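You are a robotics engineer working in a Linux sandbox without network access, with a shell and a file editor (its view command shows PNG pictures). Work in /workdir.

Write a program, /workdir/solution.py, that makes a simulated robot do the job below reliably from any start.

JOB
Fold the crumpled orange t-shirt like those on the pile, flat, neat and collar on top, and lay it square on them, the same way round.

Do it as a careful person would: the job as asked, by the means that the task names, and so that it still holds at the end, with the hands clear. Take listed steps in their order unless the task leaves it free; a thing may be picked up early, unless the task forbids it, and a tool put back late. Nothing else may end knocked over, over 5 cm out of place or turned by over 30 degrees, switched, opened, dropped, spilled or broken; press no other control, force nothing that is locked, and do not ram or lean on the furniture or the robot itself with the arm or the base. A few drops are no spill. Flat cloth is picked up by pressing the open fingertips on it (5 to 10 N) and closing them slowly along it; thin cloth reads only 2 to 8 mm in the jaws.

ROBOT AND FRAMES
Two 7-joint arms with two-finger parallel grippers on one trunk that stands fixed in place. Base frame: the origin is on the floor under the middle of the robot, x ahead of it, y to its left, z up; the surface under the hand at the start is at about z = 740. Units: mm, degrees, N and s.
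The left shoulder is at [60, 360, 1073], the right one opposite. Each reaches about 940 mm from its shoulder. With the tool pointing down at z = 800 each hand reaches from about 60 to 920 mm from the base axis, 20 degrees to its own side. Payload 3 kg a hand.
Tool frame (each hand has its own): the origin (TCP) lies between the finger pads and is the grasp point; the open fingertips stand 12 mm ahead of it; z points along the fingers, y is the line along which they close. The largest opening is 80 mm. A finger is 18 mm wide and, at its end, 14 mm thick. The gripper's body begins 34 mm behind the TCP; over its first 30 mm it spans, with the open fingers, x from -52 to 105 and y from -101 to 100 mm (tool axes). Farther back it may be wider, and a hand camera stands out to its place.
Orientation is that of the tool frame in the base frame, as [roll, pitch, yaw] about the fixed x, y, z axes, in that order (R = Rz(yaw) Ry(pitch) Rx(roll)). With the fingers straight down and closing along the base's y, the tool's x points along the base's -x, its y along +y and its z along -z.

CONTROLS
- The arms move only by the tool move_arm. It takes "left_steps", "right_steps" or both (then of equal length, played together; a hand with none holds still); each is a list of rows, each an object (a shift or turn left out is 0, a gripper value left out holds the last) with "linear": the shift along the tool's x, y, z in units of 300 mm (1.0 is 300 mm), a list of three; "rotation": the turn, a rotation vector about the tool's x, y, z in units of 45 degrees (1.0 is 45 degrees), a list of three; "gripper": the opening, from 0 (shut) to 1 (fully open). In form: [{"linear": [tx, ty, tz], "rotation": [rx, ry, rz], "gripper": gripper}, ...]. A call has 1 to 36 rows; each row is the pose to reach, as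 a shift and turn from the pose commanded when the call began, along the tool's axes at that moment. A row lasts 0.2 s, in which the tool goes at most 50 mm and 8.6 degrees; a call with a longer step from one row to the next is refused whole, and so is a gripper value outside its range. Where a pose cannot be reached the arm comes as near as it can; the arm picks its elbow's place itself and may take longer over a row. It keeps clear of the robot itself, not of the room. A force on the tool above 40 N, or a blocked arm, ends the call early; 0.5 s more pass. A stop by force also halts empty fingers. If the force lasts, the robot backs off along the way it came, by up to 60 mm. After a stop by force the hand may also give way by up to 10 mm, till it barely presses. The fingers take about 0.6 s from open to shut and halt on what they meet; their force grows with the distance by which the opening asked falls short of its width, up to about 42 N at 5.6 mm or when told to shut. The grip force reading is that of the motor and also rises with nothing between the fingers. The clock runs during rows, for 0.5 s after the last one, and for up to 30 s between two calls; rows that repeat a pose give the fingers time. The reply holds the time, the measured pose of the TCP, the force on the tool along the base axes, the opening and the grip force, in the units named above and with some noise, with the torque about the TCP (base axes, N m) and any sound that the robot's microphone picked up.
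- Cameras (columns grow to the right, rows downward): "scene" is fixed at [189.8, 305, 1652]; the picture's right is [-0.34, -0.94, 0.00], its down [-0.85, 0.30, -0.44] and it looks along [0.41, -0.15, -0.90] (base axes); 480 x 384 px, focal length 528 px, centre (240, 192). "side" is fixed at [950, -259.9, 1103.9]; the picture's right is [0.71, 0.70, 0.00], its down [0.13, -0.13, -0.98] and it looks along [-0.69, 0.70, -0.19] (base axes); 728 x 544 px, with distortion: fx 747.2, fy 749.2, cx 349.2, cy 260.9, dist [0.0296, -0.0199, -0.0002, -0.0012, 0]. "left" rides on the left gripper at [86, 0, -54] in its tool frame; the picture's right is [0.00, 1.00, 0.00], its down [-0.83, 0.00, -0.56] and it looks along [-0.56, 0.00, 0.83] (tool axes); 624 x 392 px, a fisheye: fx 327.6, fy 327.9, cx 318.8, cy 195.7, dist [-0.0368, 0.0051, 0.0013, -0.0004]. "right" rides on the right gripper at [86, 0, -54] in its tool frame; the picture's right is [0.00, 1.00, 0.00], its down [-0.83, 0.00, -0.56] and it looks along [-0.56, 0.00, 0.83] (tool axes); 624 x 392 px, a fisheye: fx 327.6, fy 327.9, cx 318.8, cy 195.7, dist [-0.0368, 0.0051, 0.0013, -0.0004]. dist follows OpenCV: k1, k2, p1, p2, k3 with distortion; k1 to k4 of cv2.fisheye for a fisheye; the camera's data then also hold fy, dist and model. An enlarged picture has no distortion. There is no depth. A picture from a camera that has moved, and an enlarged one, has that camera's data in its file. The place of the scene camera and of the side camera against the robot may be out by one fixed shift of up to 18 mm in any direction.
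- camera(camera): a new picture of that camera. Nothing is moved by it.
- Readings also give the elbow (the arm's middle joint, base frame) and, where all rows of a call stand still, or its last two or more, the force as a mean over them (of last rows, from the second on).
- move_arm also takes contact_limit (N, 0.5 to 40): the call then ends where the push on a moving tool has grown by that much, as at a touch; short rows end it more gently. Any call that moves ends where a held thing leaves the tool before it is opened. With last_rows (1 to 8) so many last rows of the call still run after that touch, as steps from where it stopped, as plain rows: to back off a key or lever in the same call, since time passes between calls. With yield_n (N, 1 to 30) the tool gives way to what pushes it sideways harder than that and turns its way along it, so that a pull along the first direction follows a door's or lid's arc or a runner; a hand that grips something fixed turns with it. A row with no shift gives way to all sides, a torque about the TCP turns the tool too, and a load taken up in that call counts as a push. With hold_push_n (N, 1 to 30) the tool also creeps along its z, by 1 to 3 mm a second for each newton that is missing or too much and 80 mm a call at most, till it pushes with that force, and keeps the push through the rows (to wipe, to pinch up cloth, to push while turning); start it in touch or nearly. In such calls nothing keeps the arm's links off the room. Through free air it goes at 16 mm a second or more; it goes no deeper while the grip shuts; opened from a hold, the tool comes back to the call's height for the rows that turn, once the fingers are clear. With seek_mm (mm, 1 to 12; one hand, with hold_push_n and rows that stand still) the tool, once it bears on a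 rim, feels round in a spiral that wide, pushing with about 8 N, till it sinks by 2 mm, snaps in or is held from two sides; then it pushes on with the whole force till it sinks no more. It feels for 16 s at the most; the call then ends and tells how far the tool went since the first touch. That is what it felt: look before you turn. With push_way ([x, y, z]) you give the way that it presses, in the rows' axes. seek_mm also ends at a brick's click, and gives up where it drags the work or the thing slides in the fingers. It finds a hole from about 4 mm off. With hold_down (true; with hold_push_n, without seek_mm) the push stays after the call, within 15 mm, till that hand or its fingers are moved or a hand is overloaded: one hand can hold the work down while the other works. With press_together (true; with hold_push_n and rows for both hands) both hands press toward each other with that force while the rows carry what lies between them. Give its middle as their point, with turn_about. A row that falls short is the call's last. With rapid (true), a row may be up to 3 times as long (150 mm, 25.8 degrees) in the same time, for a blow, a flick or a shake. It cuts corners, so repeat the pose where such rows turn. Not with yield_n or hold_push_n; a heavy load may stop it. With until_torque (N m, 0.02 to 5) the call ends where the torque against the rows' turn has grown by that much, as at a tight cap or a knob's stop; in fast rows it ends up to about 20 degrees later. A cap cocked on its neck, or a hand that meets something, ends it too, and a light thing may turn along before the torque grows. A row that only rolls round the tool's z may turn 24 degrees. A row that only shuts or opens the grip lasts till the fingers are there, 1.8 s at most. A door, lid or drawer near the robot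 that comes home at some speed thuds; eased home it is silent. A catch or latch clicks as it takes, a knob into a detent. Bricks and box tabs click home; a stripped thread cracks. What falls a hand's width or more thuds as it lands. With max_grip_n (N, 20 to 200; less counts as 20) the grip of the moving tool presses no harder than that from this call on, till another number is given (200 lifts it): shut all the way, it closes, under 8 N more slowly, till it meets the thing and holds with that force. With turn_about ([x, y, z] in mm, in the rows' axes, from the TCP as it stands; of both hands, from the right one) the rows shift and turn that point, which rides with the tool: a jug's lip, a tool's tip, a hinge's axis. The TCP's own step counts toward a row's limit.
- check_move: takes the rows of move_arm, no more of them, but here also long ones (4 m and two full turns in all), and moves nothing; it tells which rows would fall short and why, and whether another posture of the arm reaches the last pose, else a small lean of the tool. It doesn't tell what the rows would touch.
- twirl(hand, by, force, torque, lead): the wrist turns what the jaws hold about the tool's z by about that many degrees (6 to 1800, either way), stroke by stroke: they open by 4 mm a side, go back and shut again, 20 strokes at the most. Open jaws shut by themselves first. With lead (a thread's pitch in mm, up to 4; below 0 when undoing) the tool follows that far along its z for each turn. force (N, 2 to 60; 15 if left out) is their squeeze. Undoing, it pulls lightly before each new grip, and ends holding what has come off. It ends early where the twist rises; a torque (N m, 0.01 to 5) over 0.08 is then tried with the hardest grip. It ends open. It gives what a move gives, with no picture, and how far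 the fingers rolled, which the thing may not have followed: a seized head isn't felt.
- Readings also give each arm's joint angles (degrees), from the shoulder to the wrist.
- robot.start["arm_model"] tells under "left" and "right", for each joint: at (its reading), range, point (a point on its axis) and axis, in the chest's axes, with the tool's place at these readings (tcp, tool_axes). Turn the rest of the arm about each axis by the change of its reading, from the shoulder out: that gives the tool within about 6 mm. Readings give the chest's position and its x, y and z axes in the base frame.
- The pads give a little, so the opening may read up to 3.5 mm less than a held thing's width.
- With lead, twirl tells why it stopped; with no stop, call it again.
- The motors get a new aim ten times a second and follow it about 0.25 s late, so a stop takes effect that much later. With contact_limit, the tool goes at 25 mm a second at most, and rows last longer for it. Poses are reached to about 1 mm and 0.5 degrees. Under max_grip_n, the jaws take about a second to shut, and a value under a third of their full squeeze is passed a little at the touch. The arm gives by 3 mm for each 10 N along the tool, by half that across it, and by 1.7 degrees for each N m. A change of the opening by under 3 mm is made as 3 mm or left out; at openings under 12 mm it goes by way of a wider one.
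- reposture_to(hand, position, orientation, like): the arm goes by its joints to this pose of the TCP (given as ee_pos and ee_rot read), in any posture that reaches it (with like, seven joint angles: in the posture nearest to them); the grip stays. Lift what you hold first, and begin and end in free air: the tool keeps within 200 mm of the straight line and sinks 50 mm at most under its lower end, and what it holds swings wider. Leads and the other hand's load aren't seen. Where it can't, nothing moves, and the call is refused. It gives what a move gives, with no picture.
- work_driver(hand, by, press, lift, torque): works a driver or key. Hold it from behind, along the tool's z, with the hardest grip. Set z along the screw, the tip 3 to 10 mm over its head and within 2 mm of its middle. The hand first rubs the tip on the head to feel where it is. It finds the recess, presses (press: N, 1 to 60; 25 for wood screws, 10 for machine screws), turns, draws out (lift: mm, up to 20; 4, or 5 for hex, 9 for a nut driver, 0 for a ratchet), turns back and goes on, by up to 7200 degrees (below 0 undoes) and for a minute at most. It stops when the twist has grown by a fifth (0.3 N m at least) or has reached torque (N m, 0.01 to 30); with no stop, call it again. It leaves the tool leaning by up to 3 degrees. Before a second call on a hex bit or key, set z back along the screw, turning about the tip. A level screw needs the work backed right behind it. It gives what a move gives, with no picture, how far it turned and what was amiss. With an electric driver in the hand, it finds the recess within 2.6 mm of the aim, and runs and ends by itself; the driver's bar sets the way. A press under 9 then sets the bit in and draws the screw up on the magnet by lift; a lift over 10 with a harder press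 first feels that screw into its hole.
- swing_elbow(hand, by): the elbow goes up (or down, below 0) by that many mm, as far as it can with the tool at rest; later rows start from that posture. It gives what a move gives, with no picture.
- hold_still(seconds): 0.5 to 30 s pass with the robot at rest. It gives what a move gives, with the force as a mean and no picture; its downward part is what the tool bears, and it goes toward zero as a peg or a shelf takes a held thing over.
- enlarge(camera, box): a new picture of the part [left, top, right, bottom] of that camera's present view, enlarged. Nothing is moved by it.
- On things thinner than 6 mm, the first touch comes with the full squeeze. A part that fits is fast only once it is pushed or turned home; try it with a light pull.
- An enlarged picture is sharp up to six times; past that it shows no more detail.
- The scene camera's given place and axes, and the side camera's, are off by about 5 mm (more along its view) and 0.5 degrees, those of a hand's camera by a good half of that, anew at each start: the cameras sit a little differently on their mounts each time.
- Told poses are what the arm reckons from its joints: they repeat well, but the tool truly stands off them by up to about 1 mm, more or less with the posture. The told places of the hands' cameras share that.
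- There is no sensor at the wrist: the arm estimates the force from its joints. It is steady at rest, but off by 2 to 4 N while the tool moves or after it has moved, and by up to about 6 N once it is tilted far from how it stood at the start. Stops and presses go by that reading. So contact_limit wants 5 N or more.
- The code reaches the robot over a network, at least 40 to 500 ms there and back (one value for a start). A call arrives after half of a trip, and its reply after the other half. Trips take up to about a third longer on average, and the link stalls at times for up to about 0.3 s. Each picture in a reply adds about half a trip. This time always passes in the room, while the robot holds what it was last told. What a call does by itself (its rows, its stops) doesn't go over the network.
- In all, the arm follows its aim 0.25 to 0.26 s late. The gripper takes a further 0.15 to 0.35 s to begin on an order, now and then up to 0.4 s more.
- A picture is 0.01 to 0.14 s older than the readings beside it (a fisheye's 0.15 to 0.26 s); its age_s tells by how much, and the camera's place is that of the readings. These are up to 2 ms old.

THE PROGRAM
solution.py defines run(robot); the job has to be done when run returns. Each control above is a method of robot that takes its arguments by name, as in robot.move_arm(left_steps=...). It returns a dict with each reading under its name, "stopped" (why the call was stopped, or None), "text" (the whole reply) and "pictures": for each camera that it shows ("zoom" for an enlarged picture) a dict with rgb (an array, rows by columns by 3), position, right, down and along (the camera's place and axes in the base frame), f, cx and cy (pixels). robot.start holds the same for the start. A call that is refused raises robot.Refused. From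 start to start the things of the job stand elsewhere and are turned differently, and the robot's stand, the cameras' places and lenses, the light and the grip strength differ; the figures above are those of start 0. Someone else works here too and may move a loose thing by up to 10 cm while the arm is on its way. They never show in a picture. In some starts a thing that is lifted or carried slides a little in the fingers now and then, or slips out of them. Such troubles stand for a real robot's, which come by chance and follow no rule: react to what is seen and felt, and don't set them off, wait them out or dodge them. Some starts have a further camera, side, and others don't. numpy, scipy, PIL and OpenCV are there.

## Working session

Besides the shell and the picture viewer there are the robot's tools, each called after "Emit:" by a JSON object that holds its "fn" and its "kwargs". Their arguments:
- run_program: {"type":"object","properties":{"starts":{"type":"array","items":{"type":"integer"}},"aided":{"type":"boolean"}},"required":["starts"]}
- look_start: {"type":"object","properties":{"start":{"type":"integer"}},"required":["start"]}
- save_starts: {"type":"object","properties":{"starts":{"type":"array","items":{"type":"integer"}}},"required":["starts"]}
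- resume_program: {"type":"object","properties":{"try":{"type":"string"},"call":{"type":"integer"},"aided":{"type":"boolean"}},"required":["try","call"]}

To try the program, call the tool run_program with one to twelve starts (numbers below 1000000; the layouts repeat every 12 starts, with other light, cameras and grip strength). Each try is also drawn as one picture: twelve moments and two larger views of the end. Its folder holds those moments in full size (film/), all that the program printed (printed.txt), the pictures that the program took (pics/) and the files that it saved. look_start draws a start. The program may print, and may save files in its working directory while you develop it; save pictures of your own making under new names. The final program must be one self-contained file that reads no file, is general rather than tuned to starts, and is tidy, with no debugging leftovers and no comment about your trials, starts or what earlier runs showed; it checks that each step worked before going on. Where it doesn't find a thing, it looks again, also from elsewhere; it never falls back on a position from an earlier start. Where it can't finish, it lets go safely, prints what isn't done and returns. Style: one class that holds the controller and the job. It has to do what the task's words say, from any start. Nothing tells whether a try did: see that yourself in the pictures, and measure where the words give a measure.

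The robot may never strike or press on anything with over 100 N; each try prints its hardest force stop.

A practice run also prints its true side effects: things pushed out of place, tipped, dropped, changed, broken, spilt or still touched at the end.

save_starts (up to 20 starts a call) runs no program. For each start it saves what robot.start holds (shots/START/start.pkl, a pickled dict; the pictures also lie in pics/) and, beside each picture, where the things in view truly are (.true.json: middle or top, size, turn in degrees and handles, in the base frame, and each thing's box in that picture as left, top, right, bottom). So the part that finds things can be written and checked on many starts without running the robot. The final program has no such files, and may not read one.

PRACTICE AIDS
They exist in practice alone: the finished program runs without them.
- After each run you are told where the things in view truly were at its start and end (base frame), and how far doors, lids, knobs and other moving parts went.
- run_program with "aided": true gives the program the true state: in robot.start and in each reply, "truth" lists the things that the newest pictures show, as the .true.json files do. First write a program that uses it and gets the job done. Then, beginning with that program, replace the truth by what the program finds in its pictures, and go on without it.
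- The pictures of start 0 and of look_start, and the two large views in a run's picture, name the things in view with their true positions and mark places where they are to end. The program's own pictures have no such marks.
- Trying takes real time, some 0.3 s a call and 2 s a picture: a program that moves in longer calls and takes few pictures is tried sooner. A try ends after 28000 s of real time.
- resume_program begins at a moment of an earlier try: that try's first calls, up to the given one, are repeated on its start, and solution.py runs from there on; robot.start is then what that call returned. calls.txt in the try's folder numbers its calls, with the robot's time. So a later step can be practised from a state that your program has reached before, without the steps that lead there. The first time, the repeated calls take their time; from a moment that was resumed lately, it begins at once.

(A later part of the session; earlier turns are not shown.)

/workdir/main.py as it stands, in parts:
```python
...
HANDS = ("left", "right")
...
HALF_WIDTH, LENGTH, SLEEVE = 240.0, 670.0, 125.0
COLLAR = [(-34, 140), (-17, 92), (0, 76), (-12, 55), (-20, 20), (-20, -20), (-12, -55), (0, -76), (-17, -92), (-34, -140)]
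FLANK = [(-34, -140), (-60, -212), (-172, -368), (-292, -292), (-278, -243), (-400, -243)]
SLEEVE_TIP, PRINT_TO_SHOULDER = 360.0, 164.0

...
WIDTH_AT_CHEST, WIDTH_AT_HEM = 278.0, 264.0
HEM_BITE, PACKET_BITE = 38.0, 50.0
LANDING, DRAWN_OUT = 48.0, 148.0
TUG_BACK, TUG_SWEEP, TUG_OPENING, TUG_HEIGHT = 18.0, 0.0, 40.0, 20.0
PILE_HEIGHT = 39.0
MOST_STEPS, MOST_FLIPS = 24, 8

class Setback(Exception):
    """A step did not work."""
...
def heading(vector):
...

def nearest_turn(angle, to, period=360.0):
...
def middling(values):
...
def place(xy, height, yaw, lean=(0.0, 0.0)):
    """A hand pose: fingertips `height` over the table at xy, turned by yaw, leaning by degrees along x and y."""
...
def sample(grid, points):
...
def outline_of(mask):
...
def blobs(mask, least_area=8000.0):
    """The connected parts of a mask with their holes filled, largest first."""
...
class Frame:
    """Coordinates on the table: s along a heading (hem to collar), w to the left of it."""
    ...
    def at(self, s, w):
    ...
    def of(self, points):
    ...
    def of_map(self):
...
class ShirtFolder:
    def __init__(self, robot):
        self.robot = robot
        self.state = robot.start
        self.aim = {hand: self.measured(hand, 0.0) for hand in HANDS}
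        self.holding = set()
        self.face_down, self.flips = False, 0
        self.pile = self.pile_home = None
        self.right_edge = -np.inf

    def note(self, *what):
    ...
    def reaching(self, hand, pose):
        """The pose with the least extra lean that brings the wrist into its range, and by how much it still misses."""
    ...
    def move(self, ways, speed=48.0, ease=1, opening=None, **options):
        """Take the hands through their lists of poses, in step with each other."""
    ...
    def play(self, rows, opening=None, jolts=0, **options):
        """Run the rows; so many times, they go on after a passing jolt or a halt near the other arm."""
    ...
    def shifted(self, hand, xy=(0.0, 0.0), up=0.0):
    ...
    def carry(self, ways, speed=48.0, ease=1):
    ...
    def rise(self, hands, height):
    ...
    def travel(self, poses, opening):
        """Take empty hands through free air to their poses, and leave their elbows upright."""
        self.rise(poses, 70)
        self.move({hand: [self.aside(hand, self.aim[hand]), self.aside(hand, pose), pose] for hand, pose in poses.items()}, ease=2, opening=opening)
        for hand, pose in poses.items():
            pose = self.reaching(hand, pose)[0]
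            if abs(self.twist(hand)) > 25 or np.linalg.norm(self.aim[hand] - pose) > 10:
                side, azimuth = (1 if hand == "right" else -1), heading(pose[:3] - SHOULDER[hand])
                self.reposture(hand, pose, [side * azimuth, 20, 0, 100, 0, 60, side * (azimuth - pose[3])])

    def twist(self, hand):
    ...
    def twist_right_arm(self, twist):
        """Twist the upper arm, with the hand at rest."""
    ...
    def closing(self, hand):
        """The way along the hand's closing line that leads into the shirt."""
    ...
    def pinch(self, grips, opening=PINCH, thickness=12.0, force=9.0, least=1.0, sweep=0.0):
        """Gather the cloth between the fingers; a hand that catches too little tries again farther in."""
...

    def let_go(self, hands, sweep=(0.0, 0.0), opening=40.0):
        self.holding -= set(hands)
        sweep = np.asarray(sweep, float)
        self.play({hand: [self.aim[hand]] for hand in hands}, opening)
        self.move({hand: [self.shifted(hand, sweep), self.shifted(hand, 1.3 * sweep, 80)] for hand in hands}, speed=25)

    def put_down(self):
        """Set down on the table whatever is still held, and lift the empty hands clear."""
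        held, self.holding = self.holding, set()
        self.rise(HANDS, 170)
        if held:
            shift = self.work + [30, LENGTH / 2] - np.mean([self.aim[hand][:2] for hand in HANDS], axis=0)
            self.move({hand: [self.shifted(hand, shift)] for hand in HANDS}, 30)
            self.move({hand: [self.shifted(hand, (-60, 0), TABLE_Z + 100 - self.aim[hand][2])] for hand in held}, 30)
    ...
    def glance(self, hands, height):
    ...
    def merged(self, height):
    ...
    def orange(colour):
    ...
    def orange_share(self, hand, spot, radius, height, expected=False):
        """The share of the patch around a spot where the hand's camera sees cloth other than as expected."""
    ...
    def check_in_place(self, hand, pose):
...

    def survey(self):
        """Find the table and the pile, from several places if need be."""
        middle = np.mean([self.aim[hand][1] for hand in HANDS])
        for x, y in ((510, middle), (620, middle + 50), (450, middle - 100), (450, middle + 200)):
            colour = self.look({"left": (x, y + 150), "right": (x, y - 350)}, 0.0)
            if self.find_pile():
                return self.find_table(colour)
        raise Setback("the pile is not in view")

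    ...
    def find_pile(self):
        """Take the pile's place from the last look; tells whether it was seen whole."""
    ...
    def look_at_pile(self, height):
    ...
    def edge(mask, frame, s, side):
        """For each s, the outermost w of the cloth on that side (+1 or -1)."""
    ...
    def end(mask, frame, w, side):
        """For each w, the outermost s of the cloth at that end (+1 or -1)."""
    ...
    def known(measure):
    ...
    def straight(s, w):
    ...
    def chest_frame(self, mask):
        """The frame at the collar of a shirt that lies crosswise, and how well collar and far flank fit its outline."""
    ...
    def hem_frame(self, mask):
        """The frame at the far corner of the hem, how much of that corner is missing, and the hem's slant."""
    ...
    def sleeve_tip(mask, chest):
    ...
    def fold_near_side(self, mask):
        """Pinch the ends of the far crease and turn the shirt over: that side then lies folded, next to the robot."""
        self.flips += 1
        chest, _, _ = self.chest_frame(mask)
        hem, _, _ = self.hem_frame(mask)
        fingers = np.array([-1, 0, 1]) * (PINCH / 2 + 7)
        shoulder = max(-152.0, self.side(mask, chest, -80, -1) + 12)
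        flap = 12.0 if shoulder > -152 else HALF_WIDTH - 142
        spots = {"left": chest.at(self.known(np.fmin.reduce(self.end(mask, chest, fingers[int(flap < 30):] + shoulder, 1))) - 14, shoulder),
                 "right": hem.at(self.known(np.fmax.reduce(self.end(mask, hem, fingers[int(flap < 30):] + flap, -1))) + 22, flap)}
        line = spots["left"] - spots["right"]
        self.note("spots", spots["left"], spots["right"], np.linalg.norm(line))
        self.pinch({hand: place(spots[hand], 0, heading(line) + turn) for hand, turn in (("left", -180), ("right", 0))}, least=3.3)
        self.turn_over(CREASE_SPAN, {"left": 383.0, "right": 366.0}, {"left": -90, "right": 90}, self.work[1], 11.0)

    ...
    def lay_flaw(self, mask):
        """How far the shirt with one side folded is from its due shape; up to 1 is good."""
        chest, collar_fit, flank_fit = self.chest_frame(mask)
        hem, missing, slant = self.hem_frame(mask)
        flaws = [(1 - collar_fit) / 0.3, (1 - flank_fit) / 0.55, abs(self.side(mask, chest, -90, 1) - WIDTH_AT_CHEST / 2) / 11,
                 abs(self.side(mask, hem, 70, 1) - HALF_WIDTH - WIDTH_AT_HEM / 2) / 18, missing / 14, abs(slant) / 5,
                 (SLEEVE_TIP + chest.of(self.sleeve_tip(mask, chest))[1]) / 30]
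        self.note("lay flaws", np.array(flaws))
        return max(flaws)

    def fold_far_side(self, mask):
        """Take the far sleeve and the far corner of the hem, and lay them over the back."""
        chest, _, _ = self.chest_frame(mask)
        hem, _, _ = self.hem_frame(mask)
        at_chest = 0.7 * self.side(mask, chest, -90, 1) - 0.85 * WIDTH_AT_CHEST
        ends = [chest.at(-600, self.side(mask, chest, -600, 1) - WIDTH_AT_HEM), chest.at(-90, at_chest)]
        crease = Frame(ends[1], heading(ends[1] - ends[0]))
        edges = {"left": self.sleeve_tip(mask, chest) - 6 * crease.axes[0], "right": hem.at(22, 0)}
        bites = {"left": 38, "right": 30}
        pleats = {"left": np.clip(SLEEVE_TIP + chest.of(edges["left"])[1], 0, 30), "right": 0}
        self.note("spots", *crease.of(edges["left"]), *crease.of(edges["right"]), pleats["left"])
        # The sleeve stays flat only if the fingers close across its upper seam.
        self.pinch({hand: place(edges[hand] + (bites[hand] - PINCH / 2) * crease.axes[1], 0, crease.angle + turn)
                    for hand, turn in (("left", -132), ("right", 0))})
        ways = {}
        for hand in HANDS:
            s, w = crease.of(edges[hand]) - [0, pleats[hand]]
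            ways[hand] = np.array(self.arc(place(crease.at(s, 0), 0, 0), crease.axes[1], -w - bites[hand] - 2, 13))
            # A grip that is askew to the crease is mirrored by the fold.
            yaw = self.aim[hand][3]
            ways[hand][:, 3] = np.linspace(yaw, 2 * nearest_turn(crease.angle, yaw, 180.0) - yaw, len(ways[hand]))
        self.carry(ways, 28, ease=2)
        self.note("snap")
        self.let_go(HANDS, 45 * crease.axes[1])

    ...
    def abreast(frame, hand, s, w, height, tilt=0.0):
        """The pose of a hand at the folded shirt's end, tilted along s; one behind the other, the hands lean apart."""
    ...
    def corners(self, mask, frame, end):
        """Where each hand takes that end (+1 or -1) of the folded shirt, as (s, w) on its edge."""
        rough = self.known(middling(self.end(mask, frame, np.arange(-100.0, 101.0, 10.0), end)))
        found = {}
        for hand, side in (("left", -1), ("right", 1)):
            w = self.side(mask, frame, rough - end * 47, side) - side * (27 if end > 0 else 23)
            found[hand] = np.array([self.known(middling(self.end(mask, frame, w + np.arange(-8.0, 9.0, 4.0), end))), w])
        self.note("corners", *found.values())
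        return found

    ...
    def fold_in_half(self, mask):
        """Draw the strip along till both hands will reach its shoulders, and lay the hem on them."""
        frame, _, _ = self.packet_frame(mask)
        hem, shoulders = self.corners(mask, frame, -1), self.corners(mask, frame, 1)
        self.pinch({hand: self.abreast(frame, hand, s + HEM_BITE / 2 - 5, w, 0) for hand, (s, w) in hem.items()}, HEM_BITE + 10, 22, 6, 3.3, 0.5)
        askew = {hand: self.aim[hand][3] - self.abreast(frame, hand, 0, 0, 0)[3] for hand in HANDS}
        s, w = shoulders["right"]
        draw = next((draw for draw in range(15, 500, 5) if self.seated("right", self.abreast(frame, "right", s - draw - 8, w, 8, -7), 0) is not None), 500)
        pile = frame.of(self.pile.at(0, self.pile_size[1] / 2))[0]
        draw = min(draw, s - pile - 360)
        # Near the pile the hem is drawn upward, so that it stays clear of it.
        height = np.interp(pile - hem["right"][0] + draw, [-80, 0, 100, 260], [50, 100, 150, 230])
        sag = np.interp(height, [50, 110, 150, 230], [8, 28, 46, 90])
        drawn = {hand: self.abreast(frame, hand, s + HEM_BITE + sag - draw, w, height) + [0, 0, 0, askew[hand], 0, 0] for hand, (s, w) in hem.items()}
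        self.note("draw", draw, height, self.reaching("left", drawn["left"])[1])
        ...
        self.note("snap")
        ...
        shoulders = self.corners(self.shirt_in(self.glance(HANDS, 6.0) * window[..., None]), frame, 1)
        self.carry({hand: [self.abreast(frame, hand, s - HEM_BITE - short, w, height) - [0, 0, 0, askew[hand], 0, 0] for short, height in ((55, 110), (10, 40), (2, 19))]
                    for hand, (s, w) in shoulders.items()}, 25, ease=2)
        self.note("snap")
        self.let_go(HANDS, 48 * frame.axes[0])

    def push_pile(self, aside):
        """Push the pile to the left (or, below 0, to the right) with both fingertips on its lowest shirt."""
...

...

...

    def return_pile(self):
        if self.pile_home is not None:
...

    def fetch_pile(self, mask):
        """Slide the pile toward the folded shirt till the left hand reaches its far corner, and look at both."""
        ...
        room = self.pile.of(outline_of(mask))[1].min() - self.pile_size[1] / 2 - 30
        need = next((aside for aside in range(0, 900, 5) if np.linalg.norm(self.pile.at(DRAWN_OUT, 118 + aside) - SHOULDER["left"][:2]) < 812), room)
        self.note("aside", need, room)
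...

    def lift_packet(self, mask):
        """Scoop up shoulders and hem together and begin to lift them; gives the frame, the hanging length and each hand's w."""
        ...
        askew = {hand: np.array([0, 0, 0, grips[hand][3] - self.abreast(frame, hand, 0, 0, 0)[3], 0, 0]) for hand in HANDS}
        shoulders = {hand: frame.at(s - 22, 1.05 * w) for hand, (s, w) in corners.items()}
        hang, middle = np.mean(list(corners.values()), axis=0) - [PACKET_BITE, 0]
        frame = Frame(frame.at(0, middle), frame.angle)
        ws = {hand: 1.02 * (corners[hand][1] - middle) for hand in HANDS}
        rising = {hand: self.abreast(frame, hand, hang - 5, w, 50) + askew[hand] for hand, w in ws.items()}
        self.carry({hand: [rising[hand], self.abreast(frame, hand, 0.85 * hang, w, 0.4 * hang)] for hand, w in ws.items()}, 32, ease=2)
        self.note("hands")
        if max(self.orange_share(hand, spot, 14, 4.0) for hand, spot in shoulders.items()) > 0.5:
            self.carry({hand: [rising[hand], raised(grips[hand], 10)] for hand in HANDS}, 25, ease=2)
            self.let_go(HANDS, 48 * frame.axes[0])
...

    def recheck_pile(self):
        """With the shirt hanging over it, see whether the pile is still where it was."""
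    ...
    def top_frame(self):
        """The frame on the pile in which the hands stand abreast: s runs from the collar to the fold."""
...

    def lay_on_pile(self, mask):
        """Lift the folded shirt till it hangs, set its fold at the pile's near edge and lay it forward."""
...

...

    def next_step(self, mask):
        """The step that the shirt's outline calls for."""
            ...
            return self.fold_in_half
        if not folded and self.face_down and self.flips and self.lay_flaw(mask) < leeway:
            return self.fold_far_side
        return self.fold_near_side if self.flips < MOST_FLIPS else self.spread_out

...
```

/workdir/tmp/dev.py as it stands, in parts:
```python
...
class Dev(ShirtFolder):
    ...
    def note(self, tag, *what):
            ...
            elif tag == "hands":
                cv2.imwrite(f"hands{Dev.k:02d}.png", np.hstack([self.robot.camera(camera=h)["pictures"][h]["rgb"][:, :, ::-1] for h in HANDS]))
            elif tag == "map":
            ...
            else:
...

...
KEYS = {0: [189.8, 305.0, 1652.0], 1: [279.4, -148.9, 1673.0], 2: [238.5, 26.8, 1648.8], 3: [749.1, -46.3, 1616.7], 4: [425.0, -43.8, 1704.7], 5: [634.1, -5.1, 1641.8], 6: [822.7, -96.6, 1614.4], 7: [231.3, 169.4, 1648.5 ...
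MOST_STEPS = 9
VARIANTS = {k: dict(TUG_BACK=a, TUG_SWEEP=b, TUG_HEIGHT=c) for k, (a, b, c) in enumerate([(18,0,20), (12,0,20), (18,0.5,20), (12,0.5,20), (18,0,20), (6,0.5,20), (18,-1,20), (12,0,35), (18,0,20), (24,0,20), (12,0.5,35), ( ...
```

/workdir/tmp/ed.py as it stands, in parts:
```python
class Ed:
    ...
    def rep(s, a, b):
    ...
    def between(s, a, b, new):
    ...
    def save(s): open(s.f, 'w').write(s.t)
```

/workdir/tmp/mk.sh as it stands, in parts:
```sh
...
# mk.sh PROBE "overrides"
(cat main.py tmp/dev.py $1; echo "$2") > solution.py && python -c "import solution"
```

View /workdir/tmp/c.png

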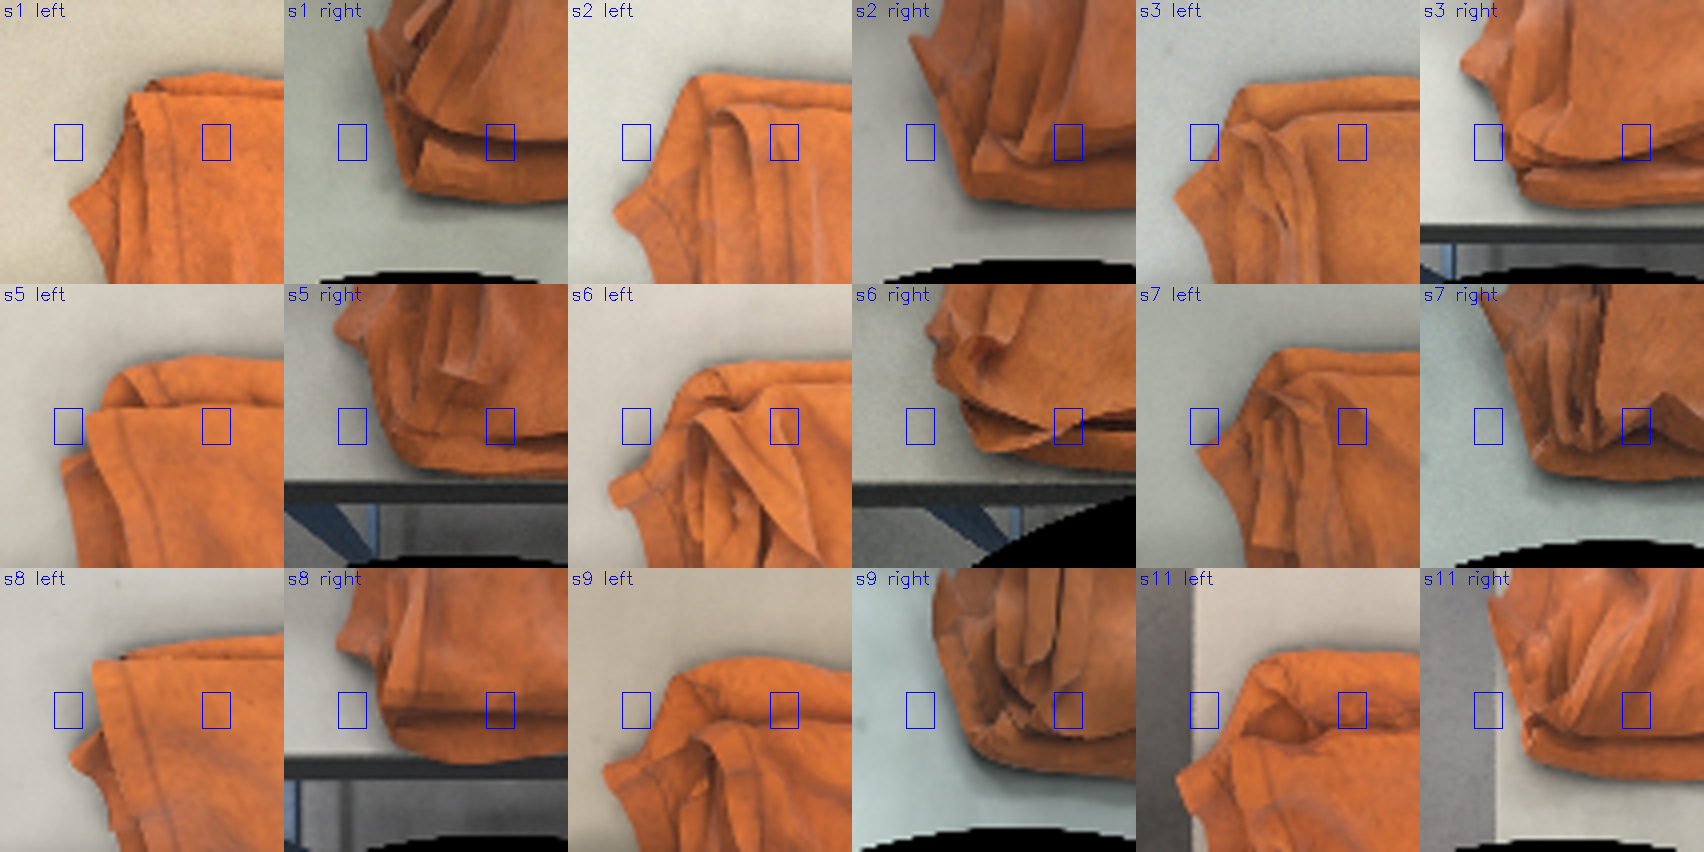

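```bash
cd /workdir && cat tmp/ed.py && cat > tmp/e1.py <<'E'
import sys; sys.path.insert(0,'tmp')
from ed import Ed
e=Ed('main.py')
e.rep('''HEM_BITE, PACKET_BITE = 38.0, 50.0
LANDING, DRAWN_OUT = 48.0, 148.0
TUG_BACK, TUG_SWEEP, TUG_OPENING, TUG_HEIGHT = 18.0, 0.0, 40.0, 20.0
PILE_HEIGHT = 39.0
''','''HEM_BITE, PACKET_BITE, INSET = 40.0, 53.0, 29.0

# The pile, measured from its middle toward the collar.
PILE_HEIGHT = 39.0
LANDING, PRINT_AT, PRINT_TO_GRIP = 38.0, 15.0, 128.0
''')
e.rep("SLEEVE_TIP, PRINT_TO_SHOULDER = 360.0, 164.0","SLEEVE_TIP = 360.0")
e.rep('''        for hand, pose in poses.items():
            self.check_in_place(hand, pose)
''','''        for hand, pose in poses.items():
            self.check_in_place(hand, pose)
            if scooping:
                pose[:2] = self.over_corner(hand, opening)
''')
e.rep('''    def survey(self):
''','''    def over_corner(self, hand, opening):
        """By the close view just taken, where the hand has the cloth's corner duly between its fingers."""
        frame = Frame(self.aim[hand][:2], heading(-self.closing(hand)))
        side = -np.sign(frame.of(self.middle)[1])
        cloth = self.orange(self.merged(7.0)) & (np.hypot(*frame.of_map()) < 60)
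        s = middling(self.end(cloth, frame, [-9, 0, 9], 1)) - (opening / 2 - 9)
        w = middling(self.edge(cloth, frame, [-30, -25, -20], side)) - side * INSET
        self.note("bite", hand, s, w)
        return frame.at(*np.clip(np.nan_to_num([s, w]), -12, 12))

    def survey(self):
''')
e.rep('''        sweep = np.asarray(sweep, float)
        self.play({hand: [self.aim[hand]] for hand in hands}, opening)
        self.move({hand: [self.shifted(hand, sweep), self.shifted(hand, 1.3 * sweep, 80)] for hand in hands}, speed=25)
''','''        self.play({hand: [self.aim[hand]] for hand in hands}, opening)
        ways = {}
        for hand in hands:
            # The sweep ends where the hand would have to lean its body into the cloth.
            for part in np.linspace(sweep, (0, 0), 9):
                if np.linalg.norm(self.reaching(hand, self.shifted(hand, part))[0][4:] - self.aim[hand][4:]) < 9:
                    break
            ways[hand] = [self.shifted(hand, part), self.shifted(hand, 1.3 * part, 80)]
        self.move(ways, speed=25)
''')
e.rep('''    def let_go(self, hands, sweep=(0.0, 0.0), opening=40.0):
''','''    def let_go(self, hands, sweep=(0.0, 0.0), opening=40.0):
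        """Open the hands, sweep the gathered cloth flat and rise."""
''')
e.rep('''        self.flips += 1
        chest, _, _ = self.chest_frame(mask)
''','''        self.flips, self.smoothed = self.flips + 1, False
        chest, _, _ = self.chest_frame(mask)
''')
e.rep('''        self.face_down, self.flips = False, 0
        self.pile = self''','''        self.face_down, self.flips, self.smoothed = False, 0, False
        self.pile = self''')
e.rep('''                 (SLEEVE_TIP + chest.of(self.sleeve_tip(mask, chest))[1]) / 30]
''','''                 self.sleeve_pleat(mask, chest) / 30]
''')
e.rep('''    def fold_far_side(self, mask):
''','''    def sleeve_pleat(self, mask, chest):
        return SLEEVE_TIP + chest.of(self.sleeve_tip(mask, chest))[1]

    def smooth_sleeve(self, mask):
        """Draw the far sleeve out to where it lies on a flat shirt."""
        self.smoothed = True
        chest, _, _ = self.chest_frame(mask)
        hem, _, _ = self.hem_frame(mask)
        body = Frame(chest.at(*COLLAR[2]), heading(chest.origin - hem.at(0, HALF_WIDTH)))
        tip, due = self.sleeve_tip(mask, chest), body.at(-168, 30 - SLEEVE_TIP - COLLAR[2][1])
        self.note("sleeve", body.angle, body.of(tip), due)
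        self.pinch({"left": place(tip + [-6, 16] @ body.axes, 0, body.angle - 132)})
        self.carry({"left": [self.shifted("left", up=10), self.shifted("left", due - self.aim["left"][:2], 16)]}, 16)
        self.let_go(["left"], -30 * body.axes[1])

    def fold_far_side(self, mask):
''')
e.rep('''np.clip(SLEEVE_TIP + chest.of(edges["left"])[1], 0, 30)''','''np.clip(self.sleeve_pleat(mask, chest), 0, 30)''')
e.rep("- side * (27 if end > 0 else 23)","- side * INSET")
e.rep('''s + HEM_BITE / 2 - 5, w, 0) for hand, (s, w) in hem.items()}, HEM_BITE + 10, 22, 6, 3.3, 0.5)
        askew = {hand: self.aim[hand][3] - self.abreast(frame, hand, 0, 0, 0)[3] for hand in HANDS}
''','''s + HEM_BITE / 2 - 5, w, 0) for hand, (s, w) in hem.items()}, HEM_BITE + 10, 22, 6, 3.3, 0.5)
        askew = {hand: self.aim[hand][3] - self.abreast(frame, hand, 0, 0, 0)[3] for hand in HANDS}
        # Held square, the hem draws the strip straight.
        hem = {hand: (np.mean([s for s, _ in hem.values()]), frame.of(self.aim[hand][:2])[1]) for hand in HANDS}
''')
e.rep("draw = min(draw, s - pile - 360)","draw = min(draw, s - pile - 345)")
e.rep("[8, 28, 46, 90]","[4, 14, 32, 66]")
e.rep('''        self.carry({hand: [self.abreast(frame, hand, s - HEM_BITE - short, w, height) - [0, 0, 0, askew[hand], 0, 0] for short, height in ((55, 110), (10, 40), (2, 19))]
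                    for hand, (s, w) in shoulders.items()}, 25, ease=2)
''','''        aside = np.mean([shoulders[hand][1] - 1.04 * hem[hand][1] for hand in HANDS])
        self.carry({hand: [self.abreast(frame, hand, s - HEM_BITE - short, 1.04 * hem[hand][1] + aside, height) - [0, 0, 0, askew[hand], 0, 0]
                           for short, height in ((55, 110), (10, 40), (2, 19))] for hand, (s, _) in shoulders.items()}, 25, ease=2)
''')
e.between('''    def push_pile(self, aside):''','''    def return_pile(self):''','''    def push_pile(self, aside, most_lean):
        """Push the pile to the left (or, below 0, to the right) with both fingertips on its lowest shirt."""
        side = np.sign(aside)
        reach = self.pile_size[1] / 2 + 15

        def pose(push, height, lean):
            return place(self.pile.at(10, side * (push - reach)), height, self.pile.angle + 89, lean * self.pile.axes[1])
        # On the way back the lean keeps the gripper's body off the shirt that has been laid on top.
        leans = range(-most_lean if side < 0 else 0, 0)
        lean = next((lean for lean in leans if np.allclose(self.reaching("right", pose(-35, 6, lean))[0], pose(-35, 6, lean))), 0)
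        height = 3 + most_lean / 10
        self.travel({"right": pose(-30, 150, lean)}, 80)
        self.carry({"right": [pose(-25, height, lean)]}, 30, ease=2)
        self.move({"right": [pose(abs(aside), height, lean)]}, 14, ease=3)
        self.note("snap")
        self.pile = Frame(self.pile.at(0, self.pile.of(self.aim["right"][:2])[1] + side * reach), self.pile.angle)
        back = -35 * side * self.pile.axes[1]
        self.move({"right": [self.shifted("right", back, 8), self.shifted("right", 1.4 * back, 150)]}, 30)

    def bring_pile(self, goal):
        for most_lean in (30, 20, 20, 30, 20, 12):
            if abs(self.pile.of(goal)[1]) > 20:
                self.push_pile(self.pile.of(goal)[1], most_lean)
                self.look_at_pile(9.0)
                self.find_pile()
        if abs(self.pile.of(goal)[1]) > 35:
            raise Setback("the pile does not slide to its place")

''')
e.rep("self.pile.at(DRAWN_OUT, 118 + aside)","self.pile.at(PRINT_AT + PRINT_TO_GRIP, 118 + aside)")
e.rep('''        shoulders = {hand: frame.at(s - 22, 1.05 * w) for hand, (s, w) in corners.items()}
        hang, middle = np.mean(list(corners.values()), axis=0) - [PACKET_BITE, 0]
        frame = Frame(frame.at(0, middle), frame.angle)
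        ws = {hand: 1.02 * (corners[hand][1] - middle) for hand in HANDS}
''','''        hang = np.mean([s for s, _ in corners.values()]) - PACKET_BITE
        frame = Frame(frame.at(0, np.mean([frame.of(grip[:2])[1] for grip in grips.values()])), frame.angle)
        ws = {hand: 1.02 * frame.of(grip[:2])[1] for hand, grip in grips.items()}
''')
e.rep('''        if max(self.orange_share(hand, spot, 14, 4.0) for hand, spot in shoulders.items()) > 0.5:
''','''        if max(self.orange_share(hand, frame.at(0.85 * hang + 55, 1.05 * w), 14, 4.0) for hand, w in ws.items()) > 0.4:
''')
e.between('''    def lay_on_pile(self, mask):''','''    def next_step(self, mask):''','''    def hang_straight(self, frame, hang, ws):
        """Raise one hand and lower the other till the shirt hangs straight; gives the length that hangs from each."""
        hangs = dict.fromkeys(HANDS, hang)
        for _ in range(3):
            self.state = self.robot.hold_still(seconds=0.5)
            ends = {}
            for hand, w in ws.items():
                cloth = self.orange(self.glance([hand], HANGING)) & (self.pile.of_map()[1] > self.pile_size[1] / 2 + 15)
                ends[hand] = self.known(np.fmax.reduce(np.sign(w) * self.edge(cloth, frame, np.arange(-40, 41, 4), np.sign(w))))
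            aside = (ends["right"] - ends["left"]) / 2
            self.note("hanging", ends, hangs)
            if sum(ends.values()) > 340 or abs(aside) > 60:
                raise Setback("the folded shirt has fallen open")
            if abs(aside) < 4:
                break
            hangs = {hand: hang + np.clip(hangs[hand] - hang - aside * w / hang, -22, 22) for hand, w in ws.items()}
            self.carry({hand: [self.abreast(frame, hand, 0, w, HANGING + hangs[hand])] for hand, w in ws.items()}, 4, ease=3)
        return hangs

    def lay_on_pile(self, mask):
        """Lift the folded shirt till it hangs, set its fold at the pile's near edge and lay it forward."""
        frame, hang, ws, askew = self.lift_packet(self.fetch_pile(mask))
        top = self.top_frame()
        x, y = frame.at(0.2 * hang, 0)
        beside = 560, max(y, self.pile.origin[1] + self.pile_size[1] / 2 + 205), top.angle
        turning = [Frame((x, y), angle) for x, y, angle in np.linspace((x, y, frame.angle), beside, 6)]
        self.carry({hand: [self.abreast(frame, hand, 0.6 * hang, w, 0.68 * hang),
                           *[self.abreast(turned, hand, 0, w, HANGING + hang) for turned in turning]] for hand, w in ws.items()}, 32, ease=4)
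        self.note("hands")
        hangs = self.hang_straight(turning[-1], hang, ws)
        if not -25 < self.twist("right") < 40:
            self.twist_right_arm(10)
        self.carry({hand: [self.abreast(top, hand, top.origin[0] - 510, w, PILE_HEIGHT + hangs[hand] + 50)] for hand, w in ws.items()}, 32, ease=4)
        # A twisted upper arm and tilted hands keep the right elbow from backing out to the side.
        for _ in range(3):
            if not 16 < self.twist("right") < 45:
                self.twist_right_arm(40)
        self.note("snap")
        self.recheck_pile()
        top, touch = self.top_frame(), hang - 5 - LANDING
        self.carry({hand: [self.abreast(top, hand, touch, w, PILE_HEIGHT + hangs[hand] + 45, 25)] for hand, w in ws.items()}, 25, ease=4)
        stations = (0, 1.1), (0.02, 0.98), (0.22, 0.875), (0.54, 0.64), (0.77, 0.41), (0.94, 0.19), (1, 0.07)
        self.carry({hand: [self.abreast(top, hand, touch - along * (hangs[hand] - 5), w, PILE_HEIGHT + up * hangs[hand], 25 * (1 - along))
                           - along * askew[hand] for along, up in stations] for hand, w in ws.items()}, 25, ease=2)
        self.note("snap")
        self.let_go(HANDS, -58 * top.axes[0])

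    def inspect(self):
        """Look at the shirt on the pile; gives the frame of its print and how far the cloth extends on each side."""
        colour = self.look_at_pile(50.0)
        found = [mask for mask in blobs(self.orange(colour)) if sample(mask, self.pile.origin)]
        if not found:
            raise Setback("the pile is not in view")
        self.note("map", colour, found[0])
        ink = self.ink(colour, found[0])
        centre, size, angle = cv2.minAreaRect(np.float32(ink)) if len(ink) > 110 else (None, (0, 0), None)
        self.note("print", len(ink), np.array(size))
        if not (105 < max(size) < 160 and min(size) < 55):
            raise Setback("the shirt does not lie with its chest on top")
        s, w = self.pile.of(outline_of(found[0]))
        extent = {"collar": s.max() + 6, "fold": -s.min(), "left": w.max(), "right": -w.min()}
        self.note("inspect", self.pile.of(centre), nearest_turn(angle, 0, 90.0) - self.pile.angle, np.array(list(extent.values())),
                  "front", self.end(found[0], self.pile, [125, 110, 76, 0, -76, -110, -125], 1) + 6, "back", self.end(found[0], self.pile, [110, 0, -110], -1),
                  "left", self.edge(found[0], self.pile, [-150, 0, 120], 1), "right", self.edge(found[0], self.pile, [-150, 0, 120], -1))
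        return Frame(centre, nearest_turn(angle, self.pile.angle, 90.0)), extent

    def side_ends(self):
        """Where the shirt on the pile begins and ends on each side; seen from across the pile, it stands out against the table."""
        top, sides = self.top_frame(), {"left": -1, "right": 1}
        self.travel({hand: self.abreast(top, hand, 20, side * 170, PILE_HEIGHT + 190) - [0, 0, 0, 0, *20 * side * top.axes[1]] for hand, side in sides.items()}, 80)
        found = {}
        for hand, across in zip(HANDS, HANDS[::-1]):
            cloth = self.orange(self.glance([hand], PILE_HEIGHT + 12)) & (np.abs(self.pile.of_map()[0]) < 260)
            found[across] = np.array([middling(self.end(cloth, self.pile, sides[hand] * np.array([128, 132, 136]), end)) for end in (-1, 1)])
        self.note("hands")
        self.note("ends", found)
        return found

    def draw_out_chest(self, logo):
        """Pinch the chest behind the shoulders and draw it forward over the hem, which stays behind."""
        top, ws = self.top_frame(), {"left": -110, "right": 110}
        start, goal = self.pile.of(logo.origin)[0] + PRINT_TO_GRIP, PRINT_AT + PRINT_TO_GRIP - 9
        skew = np.radians(logo.angle - self.pile.angle) / 2
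        self.middle = self.pile.at(-150, 0)
        # The front finger stays put, so that it does not sweep the hem into the grip.
        self.pinch({hand: self.abreast(top, hand, -start - skew * w, w, PILE_HEIGHT) for hand, w in ws.items()}, 40, 36, 5, 2.0, -1)
        self.carry({hand: [self.abreast(top, hand, -np.interp(along, [0, 1], [start + 16 + skew * w, goal]), 1.02 * w, PILE_HEIGHT + height)
                           for along, height in ((0.05, 38), (0.88, 38), (1, 12))] for hand, w in ws.items()}, 16, ease=2)
        self.note("hands")
        self.let_go(HANDS, -20 * top.axes[0])

    def square_up(self):
        logo, extent = self.inspect()
        for _ in range(2):
            if self.pile.of(logo.origin)[0] > PRINT_AT - 30:
                break
            self.draw_out_chest(logo)
            logo, extent = self.inspect()
        self.side_ends()

''')
e.rep("PILE_HEIGHT = 39.0\n","PILE_HEIGHT, HANGING = 39.0, 75.0\n")
e.rep('''        if not folded and self.face_down and self.flips and self.lay_flaw(mask) < leeway:
            return self.fold_far_side
''','''        if not folded and self.face_down and self.flips:
            if not self.smoothed and 16 < self.sleeve_pleat(mask, self.chest_frame(mask)[0]) < 95:
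                return self.smooth_sleeve
            if self.lay_flaw(mask) < leeway:
                return self.fold_far_side
''')
e.save()
d=Ed('tmp/dev.py')
d.rep('''cv2.imwrite(f"hands{Dev.k:02d}.png",''','''Dev.sn[-Dev.k] = Dev.sn.get(-Dev.k, 0) + 1; cv2.imwrite(f"hands{Dev.k:02d}_{Dev.sn[-Dev.k]}.png",''')
s=d.s if hasattr(d,'s') else None
d.save()
t=open('tmp/dev.py').read(); t=t[:t.index('MOST_STEPS = 9')]+'MOST_STEPS = 10\nVARIANTS = {}\n'; open('tmp/dev.py','w').write(t)
E
python tmp/e1.py && python -c "import main" && cat tmp/mock.py | head -70
```

```text
class Ed:
    def __init__(s, f='main.py'): s.f = f; s.t = open(f).read()
    def rep(s, a, b):
        assert s.t.count(a) == 1, (s.t.count(a), a)
        s.t = s.t.replace(a, b)
    def between(s, a, b, new):
        assert s.t.count(a) == 1, (s.t.count(a), a)
        i = s.t.index(a); j = s.t.index(b, i)
        s.t = s.t[:i] + new + s.t[j:]
    def save(s): open(s.f, 'w').write(s.t)
# dry run of main.py on recorded maps: python tmp/mock.py RUN start [v]
import sys, pickle, cv2, numpy as np
sys.path.insert(0, '.')
import main; from main import *
run_, st = sys.argv[1], int(sys.argv[2]); V = len(sys.argv) > 3
np.set_printoptions(precision=1, suppress=True, legacy="1.25", linewidth=200)
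class Fake:
    class Refused(Exception): pass
    def __init__(s):
        s.start = pickle.load(open(f'shots/{st}/start.pkl', 'rb')); s.s = dict(s.start); s.s['text'] = ''; s.s['stopped'] = None; s.t = 0; s.s['right_elbow'] = [60, -360, 1400]
    def move_arm(s, contact_limit=None, **kw):
        s.s = dict(s.s); n = 0
        for h in HANDS:
            rows = kw.get(h + '_steps')
            if not rows: continue
            n = len(rows); assert n <= 36
            R = Rotation.from_euler('xyz', s.s[h + '_ee_rot'], degrees=True); p = np.array(s.s[h + '_ee_pos']); lp, lR = p, R
            for r in rows:
                q = p + R.apply(np.array(r['linear']) * 300); Q = R * Rotation.from_rotvec(np.array(r['rotation']) * 45, degrees=True)
                assert np.linalg.norm(q - lp) <= 50 and np.degrees((lR.inv() * Q).magnitude()) <= 8.6
                low = (q + Q.apply([(105, 0, -34), (-52, 0, -34), (25, 100, -34), (25, -100, -34), (-25, 100, -34), (-25, -100, -34)]))[:, 2].min() - 740
                if low < 4: print('   LOW', h, q, round(low))
                lp, lR = q, Q
            s.s[h + '_ee_pos'] = q.tolist(); s.s[h + '_ee_rot'] = Q.as_euler('xyz', degrees=True).tolist()
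            if 'gripper' in r: s.s[h + '_opening'] = max(r['gripper'] * 80, 6)
        s.t += n * .2 + .8; s.s['time'] = s.t
        return s.s
    def reposture_to(s, **kw): return s.s
    def camera(s, camera): return {'pictures': {camera: None}}
def load(k): return cv2.imread(f'runs/{run_}_start{st}/map{k:02d}.png', -1)
class M(ShirtFolder):
    k = 1
    def note(s, tag, *w):
        if tag == 'draw': s.draw = int(w[0])
        if tag == 'move':
            miss = [round(s.reaching(h, s.aim[h])[1]) for h in HANDS]
            if V or max(miss) > 0: print('  ', *[s.aim[h].round() for h in HANDS], miss, round(s.robot.t))
        elif tag not in ('map', 'snap', 'hands') and (V or tag not in ('pile', 'chest', 'hem', 'work', 'packet', 'corners', 'spots')): print(tag, *[round(x, 1) if isinstance(x, float) else x for x in w])
    def orange_share(s, *a): return 0
    def lay_flaw(s, m): ShirtFolder.lay_flaw(s, m); return 0
    def strip_flaw(s, m): ShirtFolder.strip_flaw(s, m); return 0
    def let_go(s, *a): ShirtFolder.let_go(s, *a); s.k += 1
    def glance(s, hands, height):
        if s.k < 5 or (s.k == 5 and not s.holding): s.col = load(s.k)[..., 2::-1].astype(np.float32)
        else:
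            m = np.roll(load(5)[..., 3] == 255, s.draw // 2, axis=1)
            m &= MAP_Y > MAP_Y[m].max() - 355
            a, b = s.pile.of_map()
            m = (m if s.k < 7 else False) | ((abs(a) < 178) & (abs(b) < 141))
            s.col = np.where(m[..., None], np.float32([200, 100, 50]), np.float32([200, 200, 200]))
            if s.k >= 7: s.col[(abs(a - (-90 if s.k == 7 else 10)) < 10) & (abs(b) < 66)] = (100, 60, 55)
        return s.col
    def merged(s, h): return s.col
m = M(Fake()); m.run(); print('work', m.work, 'time', m.robot.t)
```

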